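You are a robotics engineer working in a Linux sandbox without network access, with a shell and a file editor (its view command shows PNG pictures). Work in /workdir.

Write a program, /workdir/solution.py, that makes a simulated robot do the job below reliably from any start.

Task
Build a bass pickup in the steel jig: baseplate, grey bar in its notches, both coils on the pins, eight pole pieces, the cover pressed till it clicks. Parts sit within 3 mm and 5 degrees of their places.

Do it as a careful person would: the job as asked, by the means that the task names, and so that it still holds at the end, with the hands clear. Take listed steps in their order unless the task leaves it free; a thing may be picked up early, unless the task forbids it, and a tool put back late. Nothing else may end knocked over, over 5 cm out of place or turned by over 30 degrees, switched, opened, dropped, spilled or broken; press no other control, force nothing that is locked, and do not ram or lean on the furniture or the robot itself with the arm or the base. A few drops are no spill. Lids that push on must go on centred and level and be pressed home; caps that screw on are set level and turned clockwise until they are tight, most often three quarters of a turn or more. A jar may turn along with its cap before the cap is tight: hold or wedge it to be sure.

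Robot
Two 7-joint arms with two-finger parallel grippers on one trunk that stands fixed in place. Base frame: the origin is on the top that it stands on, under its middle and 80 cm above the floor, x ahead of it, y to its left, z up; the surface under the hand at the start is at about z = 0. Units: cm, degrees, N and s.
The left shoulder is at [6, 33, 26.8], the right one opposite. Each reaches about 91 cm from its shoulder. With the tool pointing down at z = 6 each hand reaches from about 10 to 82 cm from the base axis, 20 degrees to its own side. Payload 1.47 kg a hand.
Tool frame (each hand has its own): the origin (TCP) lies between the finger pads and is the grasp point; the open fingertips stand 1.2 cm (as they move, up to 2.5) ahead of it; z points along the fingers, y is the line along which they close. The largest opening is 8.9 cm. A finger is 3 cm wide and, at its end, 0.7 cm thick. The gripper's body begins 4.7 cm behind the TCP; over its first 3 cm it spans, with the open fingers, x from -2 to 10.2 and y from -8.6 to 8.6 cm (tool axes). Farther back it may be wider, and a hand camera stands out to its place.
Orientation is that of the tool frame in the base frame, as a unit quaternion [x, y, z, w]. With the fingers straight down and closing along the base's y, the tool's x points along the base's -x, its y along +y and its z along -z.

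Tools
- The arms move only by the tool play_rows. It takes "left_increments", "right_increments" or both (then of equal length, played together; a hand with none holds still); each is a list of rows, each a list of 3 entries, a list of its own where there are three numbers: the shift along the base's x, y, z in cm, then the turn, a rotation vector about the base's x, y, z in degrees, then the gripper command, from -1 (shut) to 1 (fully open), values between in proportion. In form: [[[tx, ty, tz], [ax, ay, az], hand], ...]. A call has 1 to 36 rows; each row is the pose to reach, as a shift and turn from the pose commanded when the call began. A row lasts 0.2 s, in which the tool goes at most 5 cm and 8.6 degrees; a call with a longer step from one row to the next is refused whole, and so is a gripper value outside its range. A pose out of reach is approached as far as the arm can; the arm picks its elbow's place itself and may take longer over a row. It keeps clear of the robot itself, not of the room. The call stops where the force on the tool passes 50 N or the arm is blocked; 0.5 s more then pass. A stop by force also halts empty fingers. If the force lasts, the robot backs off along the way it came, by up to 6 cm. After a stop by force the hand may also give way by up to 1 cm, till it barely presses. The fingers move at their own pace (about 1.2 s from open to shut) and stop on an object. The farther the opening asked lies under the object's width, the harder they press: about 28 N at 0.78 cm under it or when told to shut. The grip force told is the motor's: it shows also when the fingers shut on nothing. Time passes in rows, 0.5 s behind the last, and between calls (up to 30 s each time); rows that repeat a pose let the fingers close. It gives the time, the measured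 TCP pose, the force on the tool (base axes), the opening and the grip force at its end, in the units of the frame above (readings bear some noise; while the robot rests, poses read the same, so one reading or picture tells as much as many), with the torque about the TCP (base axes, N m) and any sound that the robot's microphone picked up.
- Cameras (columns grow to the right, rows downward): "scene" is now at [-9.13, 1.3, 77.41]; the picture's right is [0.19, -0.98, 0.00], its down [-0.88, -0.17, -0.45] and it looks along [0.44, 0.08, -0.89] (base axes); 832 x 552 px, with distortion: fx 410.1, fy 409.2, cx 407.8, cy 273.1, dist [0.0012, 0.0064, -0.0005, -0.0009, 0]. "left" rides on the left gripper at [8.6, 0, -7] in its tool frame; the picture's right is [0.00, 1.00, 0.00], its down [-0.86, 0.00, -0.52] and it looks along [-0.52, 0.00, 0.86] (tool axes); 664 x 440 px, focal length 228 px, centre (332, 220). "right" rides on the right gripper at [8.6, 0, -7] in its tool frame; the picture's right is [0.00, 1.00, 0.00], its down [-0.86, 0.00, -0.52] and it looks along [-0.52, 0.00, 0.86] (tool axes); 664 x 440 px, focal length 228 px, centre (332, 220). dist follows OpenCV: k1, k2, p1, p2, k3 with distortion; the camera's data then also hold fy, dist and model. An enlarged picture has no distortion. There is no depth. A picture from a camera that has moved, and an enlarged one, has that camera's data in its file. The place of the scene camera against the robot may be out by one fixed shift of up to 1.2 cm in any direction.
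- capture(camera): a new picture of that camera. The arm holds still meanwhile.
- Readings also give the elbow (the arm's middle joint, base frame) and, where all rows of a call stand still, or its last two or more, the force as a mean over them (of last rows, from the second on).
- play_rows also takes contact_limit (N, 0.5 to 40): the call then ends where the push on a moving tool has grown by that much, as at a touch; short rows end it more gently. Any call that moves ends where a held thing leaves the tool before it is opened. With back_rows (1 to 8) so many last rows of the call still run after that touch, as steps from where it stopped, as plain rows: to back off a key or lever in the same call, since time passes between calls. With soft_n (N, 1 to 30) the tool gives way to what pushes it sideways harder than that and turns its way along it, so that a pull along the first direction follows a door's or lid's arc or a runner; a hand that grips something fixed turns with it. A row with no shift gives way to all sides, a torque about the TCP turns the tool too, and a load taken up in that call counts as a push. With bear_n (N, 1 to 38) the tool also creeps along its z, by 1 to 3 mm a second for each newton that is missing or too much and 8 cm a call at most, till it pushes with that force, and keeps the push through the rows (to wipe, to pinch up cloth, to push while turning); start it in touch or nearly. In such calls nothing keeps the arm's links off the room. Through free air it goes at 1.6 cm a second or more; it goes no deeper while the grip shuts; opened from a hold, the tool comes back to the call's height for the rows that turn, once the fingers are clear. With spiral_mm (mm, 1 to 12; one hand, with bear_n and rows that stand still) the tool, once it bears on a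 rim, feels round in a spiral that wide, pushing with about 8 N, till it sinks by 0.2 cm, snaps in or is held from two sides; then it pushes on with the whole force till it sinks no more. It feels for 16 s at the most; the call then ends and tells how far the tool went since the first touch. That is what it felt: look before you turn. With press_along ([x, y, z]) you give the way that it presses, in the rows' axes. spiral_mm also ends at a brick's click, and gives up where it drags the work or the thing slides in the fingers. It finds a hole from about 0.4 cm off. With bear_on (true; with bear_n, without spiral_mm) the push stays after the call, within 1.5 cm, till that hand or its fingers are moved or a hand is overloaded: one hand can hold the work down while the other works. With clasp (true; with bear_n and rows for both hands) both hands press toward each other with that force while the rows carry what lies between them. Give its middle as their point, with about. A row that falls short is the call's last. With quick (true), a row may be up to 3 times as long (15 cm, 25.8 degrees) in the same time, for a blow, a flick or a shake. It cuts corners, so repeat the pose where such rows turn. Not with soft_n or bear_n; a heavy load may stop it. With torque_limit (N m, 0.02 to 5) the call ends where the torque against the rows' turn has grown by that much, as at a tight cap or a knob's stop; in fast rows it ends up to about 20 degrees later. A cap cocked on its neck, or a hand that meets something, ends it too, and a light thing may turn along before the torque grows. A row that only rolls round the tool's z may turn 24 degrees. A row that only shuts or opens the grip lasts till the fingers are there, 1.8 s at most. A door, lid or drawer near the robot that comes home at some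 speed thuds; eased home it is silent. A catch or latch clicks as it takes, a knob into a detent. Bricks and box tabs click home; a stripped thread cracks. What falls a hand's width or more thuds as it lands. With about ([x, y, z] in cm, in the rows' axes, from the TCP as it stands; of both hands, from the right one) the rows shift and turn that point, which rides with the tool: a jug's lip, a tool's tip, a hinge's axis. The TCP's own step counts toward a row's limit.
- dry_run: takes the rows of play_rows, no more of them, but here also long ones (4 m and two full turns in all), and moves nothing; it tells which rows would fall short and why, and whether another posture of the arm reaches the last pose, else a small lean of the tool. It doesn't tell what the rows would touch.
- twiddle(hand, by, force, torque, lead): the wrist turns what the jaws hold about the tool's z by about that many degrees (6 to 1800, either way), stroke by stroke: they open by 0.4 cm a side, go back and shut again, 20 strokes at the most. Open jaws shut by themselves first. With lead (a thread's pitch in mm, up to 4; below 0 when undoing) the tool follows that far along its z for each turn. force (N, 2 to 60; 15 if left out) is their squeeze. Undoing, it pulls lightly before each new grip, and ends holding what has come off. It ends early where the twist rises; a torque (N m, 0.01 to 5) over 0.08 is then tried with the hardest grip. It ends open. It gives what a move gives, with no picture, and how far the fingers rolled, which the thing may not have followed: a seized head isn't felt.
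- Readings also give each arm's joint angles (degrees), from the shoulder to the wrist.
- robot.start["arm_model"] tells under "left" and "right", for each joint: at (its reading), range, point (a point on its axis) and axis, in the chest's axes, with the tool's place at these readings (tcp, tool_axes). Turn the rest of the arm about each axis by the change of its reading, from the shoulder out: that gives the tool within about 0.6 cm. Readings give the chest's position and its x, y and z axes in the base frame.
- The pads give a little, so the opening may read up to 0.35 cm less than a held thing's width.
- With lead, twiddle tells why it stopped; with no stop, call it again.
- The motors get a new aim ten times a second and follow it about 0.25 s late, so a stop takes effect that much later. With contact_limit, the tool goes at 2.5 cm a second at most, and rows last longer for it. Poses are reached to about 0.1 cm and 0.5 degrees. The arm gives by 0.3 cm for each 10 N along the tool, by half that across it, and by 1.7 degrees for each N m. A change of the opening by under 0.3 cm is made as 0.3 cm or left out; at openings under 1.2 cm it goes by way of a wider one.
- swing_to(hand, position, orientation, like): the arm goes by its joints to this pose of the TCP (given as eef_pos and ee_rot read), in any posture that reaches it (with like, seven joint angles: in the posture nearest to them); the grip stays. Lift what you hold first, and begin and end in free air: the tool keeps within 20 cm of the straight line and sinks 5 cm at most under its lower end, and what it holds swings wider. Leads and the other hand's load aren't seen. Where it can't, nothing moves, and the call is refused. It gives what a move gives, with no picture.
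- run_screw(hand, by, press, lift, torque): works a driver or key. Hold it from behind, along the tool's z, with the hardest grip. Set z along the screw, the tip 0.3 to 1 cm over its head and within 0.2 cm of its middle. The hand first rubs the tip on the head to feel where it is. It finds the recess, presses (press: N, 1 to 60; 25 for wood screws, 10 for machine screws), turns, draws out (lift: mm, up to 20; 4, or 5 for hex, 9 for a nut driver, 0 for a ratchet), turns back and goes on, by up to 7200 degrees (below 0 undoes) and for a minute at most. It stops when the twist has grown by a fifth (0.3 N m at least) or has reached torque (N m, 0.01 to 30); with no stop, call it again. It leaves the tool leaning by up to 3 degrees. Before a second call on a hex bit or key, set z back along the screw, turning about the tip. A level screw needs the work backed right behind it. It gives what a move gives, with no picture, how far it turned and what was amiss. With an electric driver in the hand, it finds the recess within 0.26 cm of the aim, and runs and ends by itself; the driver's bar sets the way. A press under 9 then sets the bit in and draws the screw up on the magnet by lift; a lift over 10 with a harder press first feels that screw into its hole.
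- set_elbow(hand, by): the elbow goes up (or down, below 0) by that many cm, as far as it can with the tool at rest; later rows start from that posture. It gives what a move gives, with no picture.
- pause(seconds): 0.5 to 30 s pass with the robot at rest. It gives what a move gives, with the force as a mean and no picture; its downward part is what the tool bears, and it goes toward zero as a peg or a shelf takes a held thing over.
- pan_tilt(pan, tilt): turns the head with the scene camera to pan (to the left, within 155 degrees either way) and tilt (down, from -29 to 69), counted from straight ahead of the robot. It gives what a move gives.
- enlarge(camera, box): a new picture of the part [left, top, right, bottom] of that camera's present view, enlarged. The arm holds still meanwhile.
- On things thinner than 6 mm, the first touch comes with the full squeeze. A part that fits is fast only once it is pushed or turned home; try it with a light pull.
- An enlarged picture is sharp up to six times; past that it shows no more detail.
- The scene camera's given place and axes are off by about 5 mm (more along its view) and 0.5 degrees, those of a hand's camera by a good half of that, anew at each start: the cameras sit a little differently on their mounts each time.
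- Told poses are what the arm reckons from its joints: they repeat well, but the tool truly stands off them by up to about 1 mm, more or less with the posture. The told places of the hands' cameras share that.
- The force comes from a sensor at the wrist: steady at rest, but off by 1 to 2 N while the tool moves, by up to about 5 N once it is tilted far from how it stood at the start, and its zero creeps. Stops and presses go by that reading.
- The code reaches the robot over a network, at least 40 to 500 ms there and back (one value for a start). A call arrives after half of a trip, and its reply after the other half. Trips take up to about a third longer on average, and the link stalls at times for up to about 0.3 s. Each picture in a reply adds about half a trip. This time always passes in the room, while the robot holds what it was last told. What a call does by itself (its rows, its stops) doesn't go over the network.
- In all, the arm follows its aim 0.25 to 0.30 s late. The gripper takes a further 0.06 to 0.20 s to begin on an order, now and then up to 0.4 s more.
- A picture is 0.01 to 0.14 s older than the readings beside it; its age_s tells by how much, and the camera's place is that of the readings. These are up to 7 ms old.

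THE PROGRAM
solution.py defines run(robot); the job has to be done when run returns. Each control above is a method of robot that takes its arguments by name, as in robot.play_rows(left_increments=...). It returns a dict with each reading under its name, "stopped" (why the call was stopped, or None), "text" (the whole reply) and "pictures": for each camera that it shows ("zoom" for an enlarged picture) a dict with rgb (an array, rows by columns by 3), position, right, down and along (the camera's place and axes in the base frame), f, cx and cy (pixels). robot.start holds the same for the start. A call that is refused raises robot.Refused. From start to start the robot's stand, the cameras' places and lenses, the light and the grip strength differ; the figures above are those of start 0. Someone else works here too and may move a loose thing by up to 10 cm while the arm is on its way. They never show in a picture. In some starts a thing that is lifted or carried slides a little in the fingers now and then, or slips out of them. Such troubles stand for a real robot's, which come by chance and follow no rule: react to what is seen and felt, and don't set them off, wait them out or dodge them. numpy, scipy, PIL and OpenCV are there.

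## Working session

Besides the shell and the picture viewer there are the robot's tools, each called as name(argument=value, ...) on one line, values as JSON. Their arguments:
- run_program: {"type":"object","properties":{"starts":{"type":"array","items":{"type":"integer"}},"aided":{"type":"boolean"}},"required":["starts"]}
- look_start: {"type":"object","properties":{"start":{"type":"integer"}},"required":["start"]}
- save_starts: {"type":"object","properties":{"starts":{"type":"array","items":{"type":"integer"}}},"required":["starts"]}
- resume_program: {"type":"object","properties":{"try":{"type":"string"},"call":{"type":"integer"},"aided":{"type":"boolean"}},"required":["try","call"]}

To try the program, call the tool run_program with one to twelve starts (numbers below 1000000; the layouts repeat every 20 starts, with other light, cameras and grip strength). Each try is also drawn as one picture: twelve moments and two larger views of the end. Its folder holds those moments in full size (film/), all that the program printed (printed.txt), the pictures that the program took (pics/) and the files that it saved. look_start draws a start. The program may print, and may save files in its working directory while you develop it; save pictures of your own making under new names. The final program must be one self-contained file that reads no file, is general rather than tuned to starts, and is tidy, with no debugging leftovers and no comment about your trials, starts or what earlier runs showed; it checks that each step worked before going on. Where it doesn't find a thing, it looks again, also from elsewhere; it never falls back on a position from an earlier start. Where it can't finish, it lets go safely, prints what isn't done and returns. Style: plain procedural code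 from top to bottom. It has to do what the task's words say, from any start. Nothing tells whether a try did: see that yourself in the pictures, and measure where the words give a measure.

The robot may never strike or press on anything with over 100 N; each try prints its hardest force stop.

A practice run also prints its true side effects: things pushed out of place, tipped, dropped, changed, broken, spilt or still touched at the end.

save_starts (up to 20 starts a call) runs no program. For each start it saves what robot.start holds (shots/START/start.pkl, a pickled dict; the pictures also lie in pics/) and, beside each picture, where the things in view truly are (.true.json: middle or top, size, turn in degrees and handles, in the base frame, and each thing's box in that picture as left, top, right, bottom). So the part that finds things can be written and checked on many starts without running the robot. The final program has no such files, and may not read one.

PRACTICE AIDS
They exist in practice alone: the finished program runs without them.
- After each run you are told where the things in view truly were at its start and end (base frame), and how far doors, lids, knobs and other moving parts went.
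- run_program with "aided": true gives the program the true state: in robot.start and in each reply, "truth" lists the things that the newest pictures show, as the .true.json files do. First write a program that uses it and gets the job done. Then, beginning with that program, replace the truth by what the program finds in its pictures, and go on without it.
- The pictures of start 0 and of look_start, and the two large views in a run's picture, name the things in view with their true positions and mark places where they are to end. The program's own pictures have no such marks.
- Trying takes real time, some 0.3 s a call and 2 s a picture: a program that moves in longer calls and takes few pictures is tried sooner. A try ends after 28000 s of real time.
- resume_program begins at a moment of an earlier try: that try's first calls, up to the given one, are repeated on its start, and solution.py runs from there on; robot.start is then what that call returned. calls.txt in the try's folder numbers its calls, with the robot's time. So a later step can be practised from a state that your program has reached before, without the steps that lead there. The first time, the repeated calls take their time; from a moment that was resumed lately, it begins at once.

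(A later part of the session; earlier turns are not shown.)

run_program(starts=[206,207,208,209,210,211])

```text
start 206: the program ran to its end; ended at 598 s after 305 calls; force stops 0; side effects: none; picture: runs/045_start206/film.png
truly, at the start (base frame, cm): brass baseplate middle [34.7, 36.5, 2.5], turned -90.0 degrees; grey bar middle [20.8, 36.5, 2.6], turned -90.0 degrees; copper coil middle [26.7, 36.5, 2.2], turned -90.0 degrees; copper coil middle [31.7, 26.0, 2.2], turned 0.0 degrees; pole piece middle [20.7, 1.0, 2.7], turned -90.0 degrees; pole piece middle [20.7, -3.2, 2.7], turned -90.0 degrees; pole piece middle [20.7, -7.4, 2.7], turned -90.0 degrees; pole piece middle [20.7, -11.6, 2.7], turned -90.0 degrees; pole piece middle [24.9, 1.0, 2.7], turned -90.0 degrees; pole piece middle [24.9, -3.2, 2.7], turned -90.0 degrees; pole piece middle [24.9, -7.4, 2.7], turned -90.0 degrees; pole piece middle [24.9, -11.6, 2.7], turned -90.0 degrees; black pickup cover middle [33.0, 0.0, 2.7], turned 0.0 degrees; steel threaded insert middle [42.5, 0.0, 1.0], turned -70.0 degrees; brass threaded insert middle [45.5, 8.5, 1.0], turned -70.0 degrees; maple offcut middle [57.5, 6.5, 0.9], turned -97.0 degrees
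truly, at the end (base frame, cm): brass baseplate middle [28.4, 13.5, 4.3], turned -90.0 degrees; grey bar middle [28.4, 13.6, 4.1], turned -90.0 degrees; copper coil middle [27.1, 13.6, 5.0], turned -90.0 degrees; copper coil middle [29.6, 13.6, 5.0], turned -90.0 degrees; pole piece middle [27.1, 10.7, 4.9], turned -90.0 degrees; pole piece middle [27.1, 12.6, 4.9], turned -90.0 degrees; pole piece middle [27.1, 14.5, 4.9], turned -78.0 degrees; pole piece middle [27.1, 16.4, 4.9], turned -91.0 degrees; pole piece middle [29.6, 10.7, 4.9], turned -90.0 degrees; pole piece middle [29.6, 12.6, 4.9], turned -91.0 degrees; pole piece middle [29.6, 14.5, 4.9], turned -91.0 degrees; pole piece middle [29.6, 16.4, 4.9], turned -90.0 degrees; black pickup cover middle [28.4, 13.5, 4.9], turned -90.0 degrees; steel pickup jig middle [28.4, 13.5, 2.7], turned -90.0 degrees; pickup assembly board middle [28.3, 13.5, 2.3], turned -90.0 degrees; cardboard sheet middle [33.9, 13.0, 0.2], turned -89.0 degrees
truly, parts that move: left bench drawer slides from 0 (shut) to 340 (open) mm: 0 at the start, 0 to 0 on the way, 0 at the end; right bench drawer slides from 0 (shut) to 340 (open) mm: 0 at the start, 0 to 0 on the way, 0 at the end
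The pickup is built and its cover has clicked.

start 207: the program ran to its end; ended at 516 s after 275 calls; force stops 0; side effects: none; picture: runs/045_start207/film.png
truly, at the start (base frame, cm): brass baseplate middle [34.7, 21.5, 2.5], turned -90.0 degrees; grey bar middle [20.8, 21.5, 2.6], turned -90.0 degrees; copper coil middle [26.7, 21.5, 2.2], turned -90.0 degrees; copper coil middle [31.7, 11.0, 2.2], turned 0.0 degrees; pole piece middle [20.7, -14.0, 2.7], turned -90.0 degrees; pole piece middle [20.7, -18.2, 2.7], turned -90.0 degrees; pole piece middle [20.7, -22.4, 2.7], turned -90.0 degrees; pole piece middle [20.7, -26.6, 2.7], turned -90.0 degrees; pole piece middle [24.9, -14.0, 2.7], turned -90.0 degrees; pole piece middle [24.9, -18.2, 2.7], turned -90.0 degrees; pole piece middle [24.9, -22.4, 2.7], turned -90.0 degrees; pole piece middle [24.9, -26.6, 2.7], turned -90.0 degrees; black pickup cover middle [33.0, -15.0, 2.7], turned 0.0 degrees; pencil middle [47.5, 7.0, 0.8], turned -82.0 degrees; black neck bolt middle [45.0, 24.0, 4.0], turned -98.0 degrees; walnut trial block middle [58.5, 4.0, 1.4], turned -84.0 degrees
truly, at the end (base frame, cm): brass baseplate middle [28.3, -1.6, 4.3], turned -90.0 degrees; copper coil middle [27.1, -1.6, 5.0], turned -90.0 degrees; copper coil middle [29.5, -1.6, 5.0], turned -90.0 degrees; pole piece middle [27.1, -4.5, 4.9], turned -90.0 degrees; pole piece middle [27.1, -2.6, 4.9], turned -90.0 degrees; pole piece middle [27.1, -0.7, 4.9], turned -90.0 degrees; pole piece middle [27.0, 1.2, 4.9], turned -90.0 degrees; pole piece middle [29.6, -4.5, 4.9], turned -89.0 degrees; pole piece middle [29.6, -2.6, 4.9], turned -90.0 degrees; pole piece middle [29.6, -0.7, 4.9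], turned -89.0 degrees; pole piece middle [29.6, 1.2, 4.9], turned -89.0 degrees; black pickup cover middle [28.3, -1.6, 4.9], turned -91.0 degrees; steel pickup jig middle [28.3, -1.6, 2.7], turned -90.0 degrees; pickup assembly board middle [28.3, -1.6, 2.3], turned -90.0 degrees; cardboard sheet middle [33.8, -2.1, 0.2], turned -89.0 degrees; brass threaded insert middle [45.5, -6.6, 1.0], turned -70.0 degrees
truly, parts that move: left bench drawer slides from 0 (shut) to 340 (open) mm: 0 at the start, 0 to 0 on the way, 0 at the end; right bench drawer slides from 0 (shut) to 340 (open) mm: 0 at the start, 0 to 0 on the way, 0 at the end
The pickup is built and its cover has clicked.

start 208: the program ran to its end; ended at 868 s after 401 calls; force stops 0; side effects: none; picture: runs/045_start208/film.png
truly, at the start (base frame, cm): brass baseplate middle [34.7, 31.5, 2.5], turned -90.0 degrees; grey bar middle [20.8, 31.5, 2.6], turned -90.0 degrees; copper coil middle [26.7, 31.5, 2.2], turned -90.0 degrees; copper coil middle [31.7, 21.0, 2.2], turned 0.0 degrees; pole piece middle [20.7, -4.0, 2.7], turned -90.0 degrees; pole piece middle [20.7, -8.2, 2.7], turned -90.0 degrees; pole piece middle [20.7, -12.4, 2.7], turned -90.0 degrees; pole piece middle [20.7, -16.6, 2.7], turned -90.0 degrees; pole piece middle [24.9, -4.0, 2.7], turned -90.0 degrees; pole piece middle [24.9, -8.2, 2.7], turned -90.0 degrees; pole piece middle [24.9, -12.4, 2.7], turned -90.0 degrees; pole piece middle [24.9, -16.6, 2.7], turned -90.0 degrees; black pickup cover middle [33.0, -5.0, 2.7], turned 0.0 degrees; steel threaded insert middle [42.5, -5.0, 1.0], turned -70.0 degrees; brass threaded insert middle [45.5, 3.5, 1.0], turned -70.0 degrees;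 steel pickup jig middle [28.2, 8.5, 2.7], turned -90.0 degrees
truly, at the end (base frame, cm): brass baseplate middle [28.3, 8.4, 4.3], turned -90.0 degrees; grey bar middle [28.3, 8.3, 4.1], turned -90.0 degrees; copper coil middle [27.0, 8.4, 5.0], turned -90.0 degrees; copper coil middle [29.6, 8.4, 5.0], turned -90.0 degrees; pole piece middle [27.0, 5.5, 4.9], turned -90.0 degrees; pole piece middle [27.0, 7.4, 4.9], turned -90.0 degrees; pole piece middle [27.1, 9.3, 4.9], turned -105.0 degrees; pole piece middle [27.0, 11.3, 4.9], turned -89.0 degrees; pole piece middle [29.5, 5.5, 4.9], turned -90.0 degrees; pole piece middle [29.5, 7.4, 4.9], turned -92.0 degrees; pole piece middle [29.6, 9.3, 4.9], turned -90.0 degrees; pole piece middle [29.6, 11.2, 4.9], turned -90.0 degrees; black pickup cover middle [28.3, 8.4, 4.9], turned -90.0 degrees; steel pickup jig middle [28.3, 8.4, 2.7], turned -90.0 degrees; pickup assembly board middle [28.3, 8.4, 2.3], turned -90.0 degrees; cardboard sheet middle [33.8, 7.9, 0.2], turned -89.0 degrees
truly, parts that move: drill quill slides from 0 (shut) to 60 (open) mm: 48.6 at the start, 48.6 to 48.6 on the way, 48.6 at the end; left bench drawer slides from 0 (shut) to 340 (open) mm: 0 at the start, 0 to 0 on the way, 0 at the end; right bench drawer slides from 0 (shut) to 340 (open) mm: 0 at the start, 0 to 0 on the way, 0 at the end
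The pickup is built and its cover has clicked.

start 209: the program ran to its end; ended at 481 s after 277 calls; force stops 0; side effects: none; picture: runs/045_start209/film.png
truly, at the start (base frame, cm): brass baseplate middle [34.7, 26.5, 2.5], turned -90.0 degrees; grey bar middle [20.8, 26.5, 2.6], turned -90.0 degrees; copper coil middle [26.7, 26.5, 2.2], turned -90.0 degrees; copper coil middle [31.7, 16.0, 2.2], turned 0.0 degrees; pole piece middle [20.7, -9.0, 2.7], turned -90.0 degrees; pole piece middle [20.7, -13.2, 2.7], turned -90.0 degrees; pole piece middle [20.7, -17.4, 2.7], turned -90.0 degrees; pole piece middle [20.7, -21.6, 2.7], turned -90.0 degrees; pole piece middle [24.9, -9.0, 2.7], turned -90.0 degrees; pole piece middle [24.9, -13.2, 2.7], turned -90.0 degrees; pole piece middle [24.9, -17.4, 2.7], turned -90.0 degrees; pole piece middle [24.9, -21.6, 2.7], turned -90.0 degrees; black pickup cover middle [33.0, -10.0, 2.7], turned 0.0 degrees; black neck bolt middle [45.0, 29.0, 4.0], turned -98.0 degrees; mahogany trial block middle [45.0, 29.0, 1.8], turned -98.0 degrees; pencil middle [47.5, 12.0, 0.8], turned -82.0 degrees
truly, at the end (base frame, cm): brass baseplate middle [28.1, 3.5, 4.3], turned -90.0 degrees; copper coil middle [26.8, 3.5, 5.0], turned -90.0 degrees; copper coil middle [29.3, 3.5, 5.0], turned -90.0 degrees; pole piece middle [26.9, 0.7, 4.9], turned -90.0 degrees; pole piece middle [26.9, 2.6, 4.9], turned -91.0 degrees; pole piece middle [26.8, 4.5, 4.9], turned -89.0 degrees; pole piece middle [26.9, 6.4, 4.9], turned -91.0 degrees; pole piece middle [29.4, 0.7, 4.9], turned -90.0 degrees; pole piece middle [29.4, 2.6, 4.9], turned -91.0 degrees; pole piece middle [29.3, 4.5, 4.9], turned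 -89.0 degrees; pole piece middle [29.3, 6.4, 4.9], turned -90.0 degrees; black pickup cover middle [28.1, 3.5, 4.9], turned -90.0 degrees; steel pickup jig middle [28.2, 3.5, 2.7], turned -90.0 degrees; pickup assembly board middle [28.2, 3.5, 2.3], turned -90.0 degrees; cardboard sheet middle [33.8, 3.0, 0.2], turned -89.0 degrees; brass threaded insert middle [45.5, -1.5, 1.0], turned -70.0 degrees
truly, parts that move: left bench drawer slides from 0 (shut) to 340 (open) mm: 0 at the start, 0 to 0 on the way, 0 at the end; right bench drawer slides from 0 (shut) to 340 (open) mm: 0 at the start, 0 to 0 on the way, 0 at the end
The pickup is built and its cover has clicked.

start 210: the program ran to its end; ended at 590 s after 274 calls; force stops 0; side effects: none; picture: runs/045_start210/film.png
truly, at the start (base frame, cm): brass baseplate middle [34.7, 36.5, 2.5], turned -90.0 degrees; grey bar middle [20.8, 36.5, 2.6], turned -90.0 degrees; copper coil middle [26.7, 36.5, 2.2], turned -90.0 degrees; copper coil middle [31.7, 26.0, 2.2], turned 0.0 degrees; pole piece middle [20.7, 1.0, 2.7], turned -90.0 degrees; pole piece middle [20.7, -3.2, 2.7], turned -90.0 degrees; pole piece middle [20.7, -7.4, 2.7], turned -90.0 degrees; pole piece middle [20.7, -11.6, 2.7], turned -90.0 degrees; pole piece middle [24.9, 1.0, 2.7], turned -90.0 degrees; pole piece middle [24.9, -3.2, 2.7], turned -90.0 degrees; pole piece middle [24.9, -7.4, 2.7], turned -90.0 degrees; pole piece middle [24.9, -11.6, 2.7], turned -90.0 degrees; black pickup cover middle [33.0, 0.0, 2.7], turned 0.0 degrees; pine block middle [58.5, -8.0, 1.7], turned -85.0 degrees; drill press plug middle [78.7, -17.0, 22.0], turned -90.0 degrees; steel threaded insert middle [42.5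, 0.0, 1.0], turned -70.0 degrees
truly, at the end (base frame, cm): brass baseplate middle [28.2, 13.4, 4.3], turned -90.0 degrees; grey bar middle [28.2, 13.4, 4.1], turned -90.0 degrees; copper coil middle [27.0, 13.4, 5.0], turned -90.0 degrees; copper coil middle [29.5, 13.3, 5.0], turned -90.0 degrees; pole piece middle [27.0, 10.5, 4.9], turned -90.0 degrees; pole piece middle [27.0, 12.4, 4.9], turned -90.0 degrees; pole piece middle [26.9, 14.3, 4.9], turned -90.0 degrees; pole piece middle [27.0, 16.2, 4.9], turned -90.0 degrees; pole piece middle [29.5, 10.5, 4.9], turned -90.0 degrees; pole piece middle [29.5, 12.4, 4.9], turned -90.0 degrees; pole piece middle [29.5, 14.3, 4.9], turned -92.0 degrees; pole piece middle [29.4, 16.2, 4.9], turned -90.0 degrees; black pickup cover middle [28.2, 13.4, 4.9], turned -90.0 degrees; steel pickup jig middle [28.3, 13.4, 2.7], turned -90.0 degrees; pickup assembly board middle [28.2, 13.4, 2.3], turned -90.0 degrees; cardboard sheet middle [33.8, 12.9, 0.2], turned -89.0 degrees
truly, parts that move: left bench drawer slides from 0 (shut) to 340 (open) mm: 0 at the start, 0 to 0 on the way, 0 at the end; right bench drawer slides from 0 (shut) to 340 (open) mm: 0 at the start, 0 to 0 on the way, 0 at the end
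The pickup is built and its cover has clicked.

start 211: the program ran to its end; ended at 936 s after 484 calls; force stops 0; side effects: none; picture: runs/045_start211/film.png
truly, at the start (base frame, cm): brass baseplate middle [34.7, 21.5, 2.5], turned -90.0 degrees; grey bar middle [20.8, 21.5, 2.6], turned -90.0 degrees; copper coil middle [26.7, 21.5, 2.2], turned -90.0 degrees; copper coil middle [31.7, 11.0, 2.2], turned 0.0 degrees; pole piece middle [20.7, -14.0, 2.7], turned -90.0 degrees; pole piece middle [20.7, -18.2, 2.7], turned -90.0 degrees; pole piece middle [20.7, -22.4, 2.7], turned -90.0 degrees; pole piece middle [20.7, -26.6, 2.7], turned -90.0 degrees; pole piece middle [24.9, -14.0, 2.7], turned -90.0 degrees; pole piece middle [24.9, -18.2, 2.7], turned -90.0 degrees; pole piece middle [24.9, -22.4, 2.7], turned -90.0 degrees; pole piece middle [24.9, -26.6, 2.7], turned -90.0 degrees; black pickup cover middle [33.0, -15.0, 2.7], turned 0.0 degrees; black neck bolt middle [45.0, 24.0, 4.0], turned -98.0 degrees; mahogany trial block middle [45.0, 24.0, 1.8], turned -98.0 degrees; pencil middle [47.5, 7.0, 0.8], turned -82.0 degrees
truly, at the end (base frame, cm): brass baseplate middle [28.3, -1.7, 4.3], turned -90.0 degrees; copper coil middle [27.1, -1.7, 5.0], turned -90.0 degrees; copper coil middle [29.6, -1.8, 5.0], turned -90.0 degrees; pole piece middle [27.1, -4.6, 4.9], turned -89.0 degrees; pole piece middle [27.1, -2.7, 4.9], turned -86.0 degrees; pole piece middle [27.1, -0.8, 4.9], turned -89.0 degrees; pole piece middle [27.1, 1.1, 4.9], turned -88.0 degrees; pole piece middle [29.6, -4.6, 4.9], turned -85.0 degrees; pole piece middle [29.6, -2.7, 4.9], turned -174.0 degrees; pole piece middle [29.6, -0.8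, 4.9], turned -89.0 degrees; pole piece middle [29.6, 1.1, 4.9], turned -89.0 degrees; black pickup cover middle [28.3, -1.7, 4.9], turned -90.0 degrees; steel pickup jig middle [28.3, -1.7, 2.7], turned -90.0 degrees; pickup assembly board middle [28.3, -1.7, 2.3], turned -90.0 degrees; cardboard sheet middle [33.8, -2.1, 0.2], turned -89.0 degrees; brass threaded insert middle [45.5, -6.6, 1.0], turned -70.0 degrees
truly, parts that move: left bench drawer slides from 0 (shut) to 340 (open) mm: 0 at the start, 0 to 0 on the way, 0 at the end; right bench drawer slides from 0 (shut) to 340 (open) mm: 0 at the start, 0 to 0 on the way, 0 at the end
The pickup is built and its cover has clicked.
```

```bash
cd /workdir && cmp solution.py final_v1.py && echo same && ls runs | tail -20 && ls runs/044_start100 runs/044_start100/pics | head -120
```

```text
same
039_start43
039_start44
039_start45
040_start46
040_start47
041_start47
042_start47
043_start47
044_start100
044_start101
044_start102
044_start103
044_start104
044_start105
045_start206
045_start207
045_start208
045_start209
045_start210
045_start211
runs/044_start100:
calls.txt
film
film.png
pics
printed.txt
solution.py

runs/044_start100/pics:
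000_left.json
000_left.png
000_right.json
000_right.png
000_scene.json
000_scene.png
002_scene.json
002_scene.png
003_zoom.json
003_zoom.png
008_zoom.json
008_zoom.png
011_zoom.json
011_zoom.png
013_zoom.json
013_zoom.png
016_zoom.json
016_zoom.png
018_zoom.json
018_zoom.png
021_zoom.json
021_zoom.png
023_zoom.json
023_zoom.png
030_zoom.json
030_zoom.png
032_zoom.json
032_zoom.png
035_zoom.json
035_zoom.png
038_zoom.json
038_zoom.png
040_zoom.json
040_zoom.png
042_zoom.json
042_zoom.png
045_zoom.json
045_zoom.png
049_zoom.json
049_zoom.png
054_zoom.json
054_zoom.png
061_zoom.json
061_zoom.png
063_zoom.json
063_zoom.png
069_zoom.json
069_zoom.png
072_zoom.json
072_zoom.png
085_zoom.json
085_zoom.png
089_zoom.json
089_zoom.png
093_zoom.json
093_zoom.png
100_zoom.json
100_zoom.png
103_zoom.json
103_zoom.png
105_zoom.json
105_zoom.png
109_zoom.json
109_zoom.png
113_zoom.json
113_zoom.png
120_zoom.json
120_zoom.png
123_zoom.json
123_zoom.png
125_zoom.json
125_zoom.png
128_zoom.json
128_zoom.png
133_zoom.json
133_zoom.png
141_zoom.json
141_zoom.png
143_zoom.json
143_zoom.png
145_zoom.json
145_zoom.png
149_zoom.json
149_zoom.png
153_zoom.json
153_zoom.png
160_zoom.json
160_zoom.png
162_zoom.json
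162_zoom.png
164_zoom.json
164_zoom.png
168_zoom.json
168_zoom.png
172_zoom.json
172_zoom.png
179_zoom.json
179_zoom.png
181_zoom.json
181_zoom.png
183_zoom.json
183_zoom.png
186_zoom.json
186_zoom.png
191_zoom.json
191_zoom.png
197_zoom.json
197_zoom.png
200_zoom.json
200_zoom.png
202_zoom.json
```

```bash
cd /workdir && sed -n 1,420p solution.py
```

```text
"""Build a bass pickup in the steel jig, with the left arm and its hand camera.

Lengths are cm and angles degrees. A pose is a 4x4 matrix. A part's own frame has
its origin in the middle of its underside, x along its length and z up.
"""
from contextlib import suppress
from itertools import product
from types import SimpleNamespace

import cv2
import numpy as np
from scipy.optimize import least_squares
from scipy.spatial.distance import cdist
from scipy.spatial.transform import Rotation


# ---------------------------------------------------------------- poses

def pose_of(position=(0, 0, 0), turn=(0, 0, 0)):
    pose = np.eye(4)
    pose[:3, :3] = Rotation.from_rotvec(turn, degrees=True).as_matrix()
    pose[:3, 3] = position
    return pose


def level(position, yaw):
    return pose_of(position, (0, 0, yaw))


def moved(pose, x=0.0, y=0.0, z=0.0):
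    return pose_of((x, y, z)) @ pose


def at_height(pose, z):
    return moved(pose, z=z - pose[2, 3])


def place_points(pose, points):
    return np.asarray(points, float) @ pose[:3, :3].T + pose[:3, 3]


def yaw_of(pose):
    return np.degrees(np.arctan2(pose[1, 0], pose[0, 0]))


def flat(pose):
    return level(pose[:3, 3], yaw_of(pose))


def tilt_of(pose):
    return np.degrees(np.arccos(min(1.0, abs(pose[2, 2]))))


def difference(goal, start):
    """The shift and the rotation vector that lead from start to goal."""
    turn = Rotation.from_matrix(goal[:3, :3] @ start[:3, :3].T).as_rotvec(degrees=True)
    return goal[:3, 3] - start[:3, 3], turn


def apart(a, b):
    return np.linalg.norm(a[:2, 3] - b[:2, 3])


def unit(vectors):
    return vectors / np.maximum(np.linalg.norm(vectors, axis=-1, keepdims=True), 1e-9)


inverse = np.linalg.inv


# ---------------------------------------------------------------- what the parts look like
# An edge is a row of: point, direction, and the normals of the two faces that meet in it.
# A row without a direction is a point where bare steel gleams.

def line(start, end, face, other_face, spacing=0.2):
    start, end = np.array(start, float), np.array(end, float)
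    count = max(2, int(np.linalg.norm(end - start) / spacing + 0.57))
    points = start + np.outer((np.arange(count) + 0.5) / count, end - start)
    return np.hstack([points, np.tile([*unit(end - start), *face, *other_face], (count, 1))])


def rim(length, width, radius, z, up=1, at=(0, 0), hole=False, spacing=0.2):
    """The edge round a level face shaped as a rounded rectangle, or round a hole in one."""
    a, b = length / 2 - radius, width / 2 - radius
    face, rows = (0, 0, up), []
    corners = [(a, b), (-a, b), (-a, -b), (a, -b), (a, b)]
    for k in range(4):
        if radius > 0:
            count = max(3, round(radius * np.pi / 2 / spacing))
            for angle in (k + (np.arange(count) + 0.5) / count) * np.pi / 2:
                c, s = np.cos(angle), np.sin(angle)
                rows.append([corners[k][0] + radius * c, corners[k][1] + radius * s, z, -s, c, 0, *face, c, s, 0])
        if corners[k] != corners[k + 1]:
            out = np.round([np.cos((k + 1) * np.pi / 2), np.sin((k + 1) * np.pi / 2), 0])
            rows.extend(line((*corners[k], z) + radius * out, (*corners[k + 1], z) + radius * out, face, out, spacing))
    rows = np.array(rows)
    rows[:, :2] += at
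    rows[:, 9:] *= -1 if hole else 1
    return rows


def circle(diameter, z, **how):
    return rim(diameter, diameter, diameter / 2, z, **how)


def block(size, at=(0, 0, 0)):
    """A solid box standing on `at`, as its pose and half size."""
    return pose_of(np.add(at, (0, 0, size[2] / 2))), np.array(size) / 2


def shape(name, size, edges, solids=(), rounds=(), outline=None):
    """`solids` are boxes that hide edges; `rounds` are cylinders (frame, radius, foot, top), whose sides
    show as edges; `outline` is what the part is searched by, if not by its edges."""
    return dict(name=name, size=np.array(size), edges=np.vstack(edges), solids=list(solids), rounds=list(rounds),
                outline=np.vstack(edges) if outline is None else outline)


def placed(pose, edges):
    directions = edges[:, 3:].reshape(-1, 3, 3) @ pose[:3, :3].T
    return np.hstack([place_points(pose, edges[:, :3]), directions.reshape(-1, 9)])


def plate_shape():
    edges, solids = [rim(10.22, 5.58, 0, 0.4), rim(10.22, 5.58, 0, 0, up=-1)], [block((10.1, 5.5, 0.37))]
    outline = np.array([(3.72, -2.455), (4.81, -2.455), (4.81, 2.455), (3.72, 2.455),
                        (3.72, 0.667), (4.27, 0.667), (4.27, -0.667), (3.72, -0.667), (3.72, -2.455)])
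    for end in (-1, 1):
        for a, b in zip(end * outline, end * outline[1:]):
            out = (*(unit(b - a)[::-1] * (1, -1)), 0)
            edges += [line((*a, 0.97), (*b, 0.97), (0, 0, 1), out), line((*a, 0.4), (*b, 0.4), out, out)]
        solids.append(block((0.5, 1.5, 0.95), (end * 4.54, 0, 0)))
        for side in (-1, 1):
            pin = (end * 4.26, side * ROW)
            edges += [circle(0.2, 1.81, at=pin), circle(0.37, 1.71, at=pin)]
            solids += [block((1.05, 1.75, 0.95), (end * 4.265, side * 1.56, 0)), block((0.24, 0.24, 1.78), (*pin, 0))]
    return shape("baseplate", (10.2, 5.6, 1.8), edges, solids)


def pole_shape(lowest):
    """A pole piece as seen from `lowest` up."""
    edges = [circle(0.79, 2.2, spacing=0.08), circle(0.94, 2.1, spacing=0.08)]
    edges += [circle(0.94, 0.1, up=-1, spacing=0.08)] if lowest < 0.2 else []
    return shape("pole piece", (0.95, 0.95, 2.2), edges, [block((0.64, 0.64, 2.15))], [(np.eye(4), 0.47, lowest, 2.05)])


def bar_shape(name, width, height):
    edges = [rim(8.41, width, 0, height), rim(8.41, width, 0, 0, up=-1)]
    return shape(name, (8.4, width, height), edges, [block((8.3, width - 0.14, height - 0.03))])


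def joined(things):
    """One shape for several parts, each given with its place."""
    edges = [placed(place, part["edges"]) for part, place in things]
    return shape("stack", things[0][0]["size"], edges, [box for thing in things for box in solids_of(*thing)])


def solids_of(part, pose):
    return [(pose @ place, half) for place, half in part["solids"]]


ROW, HOLES = 1.25, (-2.85, -0.95, 0.95, 2.85)
JIG = shape("jig", (14, 8.4, 2.2),
            [rim(13.94, 8.35, 0, 2.19),
             rim(10.37, 5.8, 0.05, 2.17, hole=True), rim(10.3, 5.7, 0, 1.87, up=0, hole=True)],
            [block((13.8, 8.2, 1.8)), *(block((13.8, 1.15, 2.14), (0, y, 0)) for y in (-3.52, 3.52)),
             *(block((1.65, 8.2, 2.14), (x, 0, 0)) for x in (-6.07, 6.07))])
PLATE = plate_shape()
BAR, BAR_ON_EDGE = bar_shape("bar", 1.24, 0.57), bar_shape("bar on edge", 0.57, 1.24)
COIL = shape("coil", (9.6, 2.4, 1.27),
             [rim(9.66, 2.42, 1.21, 1.27), rim(9.66, 2.42, 1.21, 0.04, up=-1),
              *(circle(1.015, 1.27, at=(x, 0), hole=True) for x in HOLES),
              *(circle(0.41, 1.27, at=(x, 0), hole=True) for x in (-4.26, 4.26))],
             [block((8.0, 2.36, 1.23)), block((9.2, 1.4, 1.23))])
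COVER = shape("cover", (10.2, 5.6, 2.2),
              [rim(10.24, 5.57, 0.41, 2.18), rim(10.24, 5.57, 0.41, 0, up=-1),
               *(circle(1.1, 2.18, at=(x, y), hole=True) for x in HOLES for y in (-ROW, ROW))],
              [block((9.9, 5.3, 2.14))])
POLE, WHOLE_POLE = pole_shape(0.9), pole_shape(0.15)
STOOD_UP = pose_of((1.1, 0, 0.475), (0, -90, 0))    # a pole piece's own frame in that of a fallen one
POLE_ENDS = np.vstack([placed(STOOD_UP, circle(0.93, z, up=0, spacing=0.05)) for z in (0.08, 2.12)])
GLEAM = np.array([(x, 0, 0.9, 0, 0, 0, 0, 0, 1, 0, 0, 1) for x in np.linspace(-0.95, 0.95, 45)])
FALLEN_POLE = shape("fallen pole piece", (2.2, 0.95, 0.95), [POLE_ENDS[POLE_ENDS[:, 2] > 0.6]],
                    solids=solids_of(POLE, STOOD_UP), rounds=[(STOOD_UP, 0.47, 0.15, 2.05)],
                    outline=np.vstack([rim(2.2, 0.95, 0.2, 0.7, spacing=0.08), GLEAM]))


# ---------------------------------------------------------------- pictures

def make_view(picture, mount=np.eye(4), screens=()):
    """A picture with its camera's pose, its colour gradients and the boxes that block its sight."""
    camera = pose_of(picture["position"])
    axes = np.array([picture[k] for k in ("right", "down", "along")], float).T
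    camera[:3, :3] = Rotation.from_matrix(axes).as_matrix()
    rgb = np.asarray(picture["rgb"], np.float32)
    smooth = cv2.GaussianBlur(20 * np.sqrt(rgb + 8), (0, 0), 0.9)
    slope = [cv2.Scharr(smooth, -1, *d, scale=1 / 32) for d in ((1, 0), (0, 1))]
    grain = np.percentile(np.linalg.norm(slope[0][::3, ::3], axis=-1), 30)
    return dict(rgb=rgb, slope=slope, faint=1.5 + 3 * grain, told=camera, camera=camera @ mount, f=picture["f"],
                centre=np.array([picture["cx"], picture["cy"]]) - 0.5, screens=list(screens))


def project(view, points):
    local = place_points(inverse(view["camera"]), points)
    return view["centre"] + view["f"] * local[..., :2] / np.maximum(local[..., 2:], 1e-3)


def sample(image, pixels):
    pixels = np.clip(pixels, -1e4, 1e4).astype(np.float32)
    if pixels.ndim == 2:
        return sample(image, pixels[None])[0]
    return cv2.remap(image, pixels, None, cv2.INTER_LINEAR)


def in_sight(view, points, screens=()):
    """Which points lie in the picture with no box between them and the camera."""
    pixels, eye = project(view, points), view["camera"][:3, 3]
    seen = np.all((pixels > 3) & (pixels < np.array(view["rgb"].shape[1::-1]) - 4), axis=-1)
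    for pose, half in [*view["screens"], *screens]:
        back = inverse(pose)
        start = place_points(back, points)
        ray = place_points(back, eye) - start
        ray[np.abs(ray) < 1e-9] = 1e-9
        low, high = (-half - start) / ray, (half - start) / ray
        enter, leave = np.minimum(low, high).max(-1), np.maximum(low, high).min(-1)
        seen &= ~(leave - np.maximum(enter, 0) > 0.004) | (enter > 1)
    return seen


def openness(edges, sight):
    """How squarely the better seen of each edge's two faces looks along the line of sight."""
    return np.maximum((sight * edges[:, 6:9]).sum(1), (sight * edges[:, 9:]).sum(1))


def visible_edges(part, pose, view, screens=()):
    """The edge points of a part that a view shows, in the part's frame, and their directions."""
    eye = place_points(inverse(pose), view["camera"][:3, 3])
    rows = [part["edges"]]
    for frame, radius, foot, top in part["rounds"]:
        toward = place_points(inverse(frame), eye)
        spread = np.arccos(min(1.0, radius / np.linalg.norm(toward[:2])))
        for angle in np.arctan2(toward[1], toward[0]) + np.array([-spread, spread]):
            side = (radius * np.cos(angle), radius * np.sin(angle))
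            rows.append(placed(frame, line((*side, foot), (*side, top), unit(toward), (0, 0, 0), 0.1)))
    rows = np.vstack(rows)
    rows = rows[openness(rows, unit(eye - rows[:, :3])) > 0.03]
    rows = rows[in_sight(view, place_points(pose, rows[:, :3]), [*solids_of(part, pose), *screens])]
    return rows[:, :3], rows[:, 3:6]


def edge_peaks(part, pose, view, reach, screens=()):
    """Look across each expected edge, `reach` cm either way, for steps in colour."""
    points, directions = visible_edges(part, pose, view, screens)
    if len(points) < 6:
        return None
    pixels = project(view, place_points(pose, points))
    along = unit(project(view, place_points(pose, points + 0.01 * directions)) - pixels)
    normals = along[:, ::-1] * (1, -1)
    scale = view["f"] / np.linalg.norm(pose[:3, 3] - view["camera"][:3, 3])
    steps = np.arange(-np.ceil(reach * scale) - 3, np.ceil(reach * scale) + 4)
    spots = pixels[:, None] + steps[:, None] * normals[:, None]
    right, down = (sum(sample(image, spots + k * along[:, None]) for k in (-1.5, 0, 1.5)) / 3
                   for image in view["slope"])
    across, beside = (np.linalg.norm(right * v[:, 0, None, None] + down * v[:, 1, None, None], axis=-1)
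                      for v in (normals, along))
    before, here, after = across[:, :-2], across[:, 1:-1], across[:, 2:]
    peak = (here > before) & (here >= after)
    clear = np.maximum(here - 1.5 * beside[:, 1:-1], 0)
    offsets = steps[1:-1] + 0.5 * (before - after) / np.where(peak, before - 2 * here + after, -1e9)
    return dict(points=points, directions=directions, normals=normals, view=view, scale=scale,
                weights=peak * clear / (clear + view["faint"]), marks=(pixels * normals).sum(1)[:, None] + offsets)


def edge_positions(peaks, pose):
    return (project(peaks["view"], place_points(pose, peaks["points"])) * peaks["normals"]).sum(1)


def edge_matches(peaks, pose, blur):
    """For each edge point: how many pixels off its best step lies, and how much that counts."""
    gaps = peaks["marks"] - edge_positions(peaks, pose)[:, None]
    weights = peaks["weights"] * np.exp(-0.5 * (gaps / max(blur * peaks["scale"], 1.0)) ** 2)
    best = np.arange(len(gaps)), weights.argmax(1)
    return gaps[best], weights[best]


def fit(part, guess, views, slack, reach=0.15, screens=()):
    """Pull a pose onto the edges in the views. `slack` is how far it may be off along and about
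    its own axes. Returns the pose and the share of the expected edges that is there."""
    def posed(change):
        return guess @ pose_of(change[:3], change[3:])

    change = np.zeros(6)
    for share in (1, 0.5, 0.2):
        found = [edge_peaks(part, posed(change), view, reach * share * 1.5, screens) for view in views]
        found = [peaks for peaks in found if peaks]
        if not found:
            return guess, 0.0
        for blur in reach * share * np.array([0.7, 0.6, 0.5, 0.4, 0.3]):
            matrix, vector = np.diag(1 / np.square(slack)), -change / np.square(slack)
            for peaks in found:
                gaps, weights = edge_matches(peaks, posed(change), blur)
                now = edge_positions(peaks, posed(change))
                slopes = np.array([edge_positions(peaks, posed(change + d)) - now for d in 1e-3 * np.eye(6)]) / 1e-3
                weights = weights / (1 + (blur * peaks["scale"]) ** 2) / 4
                matrix += (slopes * weights) @ slopes.T
                vector += slopes @ (weights * gaps)
            change += np.linalg.solve(matrix, vector)
    support = np.concatenate([edge_matches(peaks, posed(change), 0.025)[1] for peaks in found])
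    return posed(change), np.minimum(support / 0.5, 1).mean()


def weakest_side(part, pose, views):
    """The share of the expected edges that is there on whichever of a part's four sides shows least."""
    sides = {}
    for peaks in filter(None, (edge_peaks(part, pose, view, 0.1) for view in views)):
        for point, direction, weight in zip(peaks["points"], peaks["directions"], edge_matches(peaks, pose, 0.04)[1]):
            axis = int(abs(direction[0]) > abs(direction[1]))
            sides.setdefault((axis, point[axis] > 0), []).append(min(weight / 0.5, 1))
    return min(np.mean(side) for side in sides.values()) if len(sides) == 4 else 0.0


def edge_maps(view, ground, grain):
    """How clearly a view shows an edge at each point of the level grids in `ground`, for twelve
    directions, and last how much bluer than its surroundings the point is, as bare steel is."""
    shrink = max(0.5, 0.4 * grain * view["f"] / np.linalg.norm(view["camera"][:3, 3] - ground.mean((0, 1, 2))))
    image = cv2.GaussianBlur(20 * np.sqrt(view["rgb"] + 8), (0, 0), shrink)
    maps = np.zeros((13, *ground.shape[:3]), np.uint8)
    for layer, points in enumerate(ground):
        drawn = sample(image, project(view, points))
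        right, ahead = (cv2.Scharr(drawn, -1, *d, scale=1 / 32) for d in ((1, 0), (0, 1)))
        xx, xy, yy = (np.einsum("ijk,ijk->ij", *pair) for pair in ((right, right), (right, ahead), (ahead, ahead)))
        strength, direction = np.sqrt(xx + yy), 0.5 * np.arctan2(2 * xy, xx - yy)
        strength = 60 * strength / (strength + np.float32(3 * view["faint"]))
        seen = in_sight(view, points[::4, ::4]).astype(np.uint8)
        seen = cv2.resize(seen, strength.shape, interpolation=cv2.INTER_NEAREST) > 0
        for kind in range(12):
            answer = strength * np.square(np.square(np.square(np.cos(direction - np.float32(kind * np.pi / 12)))))
            maps[kind, layer] = np.where(seen, cv2.GaussianBlur(cv2.dilate(answer, np.ones((2, 2))), (3, 3), 0), 9)
        narrow, wide = (cv2.GaussianBlur(drawn[..., 2], (0, 0), blur / grain) for blur in (0.2, 0.8))
        maps[12, layer] = seen * np.clip(1.2 * (narrow - wide), 0, 60)
    return maps


def search(part, views, centre, radius, turns, rise=0.0, count=4):
    """The poses where a part's outline matches the views best: within `radius` of `centre`,
    up to `rise` above it, and turned as one of `turns`."""
    eye = np.mean([view["camera"][:3, 3] for view in views], axis=0)
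    grain = np.clip(np.linalg.norm(eye - centre) / views[0]["f"], min(0.08, part["size"][0] / 25), 0.2)
    grain = max(grain, radius / 120, 0.15 * (len(turns) > 200))
    spacing = grain * np.array([1, 1, 2])
    outlines = []
    for turn in turns:
        edges = placed(turn, part["outline"])
        sight = unit(eye - centre - edges[:, :3])
        edges = edges[(openness(edges, sight) > 0) & (np.abs(edges[:, 5]) < 0.7)]
        outlines.append(edges[np.linspace(0, len(edges) - 1, min(len(edges), 90)).astype(int)])
    points = np.vstack(outlines)[:, :3]
    low, high = points.min(0), points.max(0)
    low = high - np.ceil((high - low) / spacing) * spacing
    size = (np.array([2 * radius, 2 * radius, rise]) / spacing).astype(int) + 1
    first = np.subtract(centre, (radius, radius, 0))
    extent = size + np.round((high - low) / spacing).astype(int)
    extent[:2] = extent[:2].max()
    ground = first + low + spacing * np.stack(np.indices(extent[::-1])[::-1], axis=-1)
    maps = sum(edge_maps(view, ground, grain) for view in views)
    best, which = np.zeros(size[::-1], np.float32), np.zeros(size[::-1], int)
    for n, edges in enumerate(outlines):
        kinds = np.round(np.degrees(np.arctan2(edges[:, 4], edges[:, 3])) / 15 + 6).astype(int) % 12
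        kinds[~edges[:, 3:6].any(1)] = 12
        total = np.zeros(size[::-1], np.uint16)
        for (i, j, k), kind in zip(np.round((edges[:, :3] - low) / spacing).astype(int), kinds):
            total += maps[kind, k:k + size[2], j:j + size[1], i:i + size[0]]
        score = total / np.float32(len(edges))
        which[score > best] = n
        best = np.maximum(best, score)
    poses, near = [], int(min(radius / 3, 0.7) / grain) + 1
    for _ in range(count):
        k, j, i = np.unravel_index(best.argmax(), best.shape)
        poses.append(moved(turns[which[k, j, i]], *(first + spacing * (i - 0.5, j - 0.5, k))))
        best[max(0, k - near):k + near + 1, max(0, j - near):j + near + 1, max(0, i - near):i + near + 1] = 0
    return poses


def turned(yaws, tilts=((0, 0),)):
    """Poses at the origin for all these yaws and tilts (about the part's length and width)."""
    return [level((0, 0, 0), yaw) @ pose_of(turn=(*tilt, 0)) for yaw in yaws for tilt in tilts]


def calibrate(part, views, poses, height):
    """The camera's true seat on its mount and the part's pose, from the part's apparent pose in views
    from several sides and the height at which it is known to stand. The arm may be a little off in each."""
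    def unpack(values):
        return pose_of(values[:3], values[3:6]), flat(poses[0]) @ pose_of(values[6:9], values[9:12])

    def errors(values):
        mount, pose = unpack(values)
        terms = [values[:3] / 0.25, values[3:6] / 0.3, values[9:11] / 0.1, values[12:] / 0.03,
                 [(pose[2, 3] - height) / 0.002]]
        for view, shift, (peaks, marks, weights) in zip(views, values[12:].reshape(-1, 3), matched):
            view["camera"] = moved(view["told"], *shift) @ mount
            terms.append(weights * (edge_positions(peaks, pose) - marks))
        return np.concatenate(terms)

    values = np.zeros(12 + 3 * len(views))
    for blur in (0.03, 0.05, 0.025):
        matched = []
        for view, pose in zip(views, poses if not values.any() else [unpack(values)[1]] * len(views)):
            peaks = edge_peaks(part, pose, view, 0.1)
            gaps, weights = edge_matches(peaks, pose, blur)
            matched.append((peaks, edge_positions(peaks, pose) + gaps, np.sqrt(weights) / 6))
        values = least_squares(errors, values, x_scale="jac").x
        errors(values)
    return unpack(values)


# ---------------------------------------------------------------- the arm

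class Slipped(Exception):
    """The held part has left the fingers."""
```

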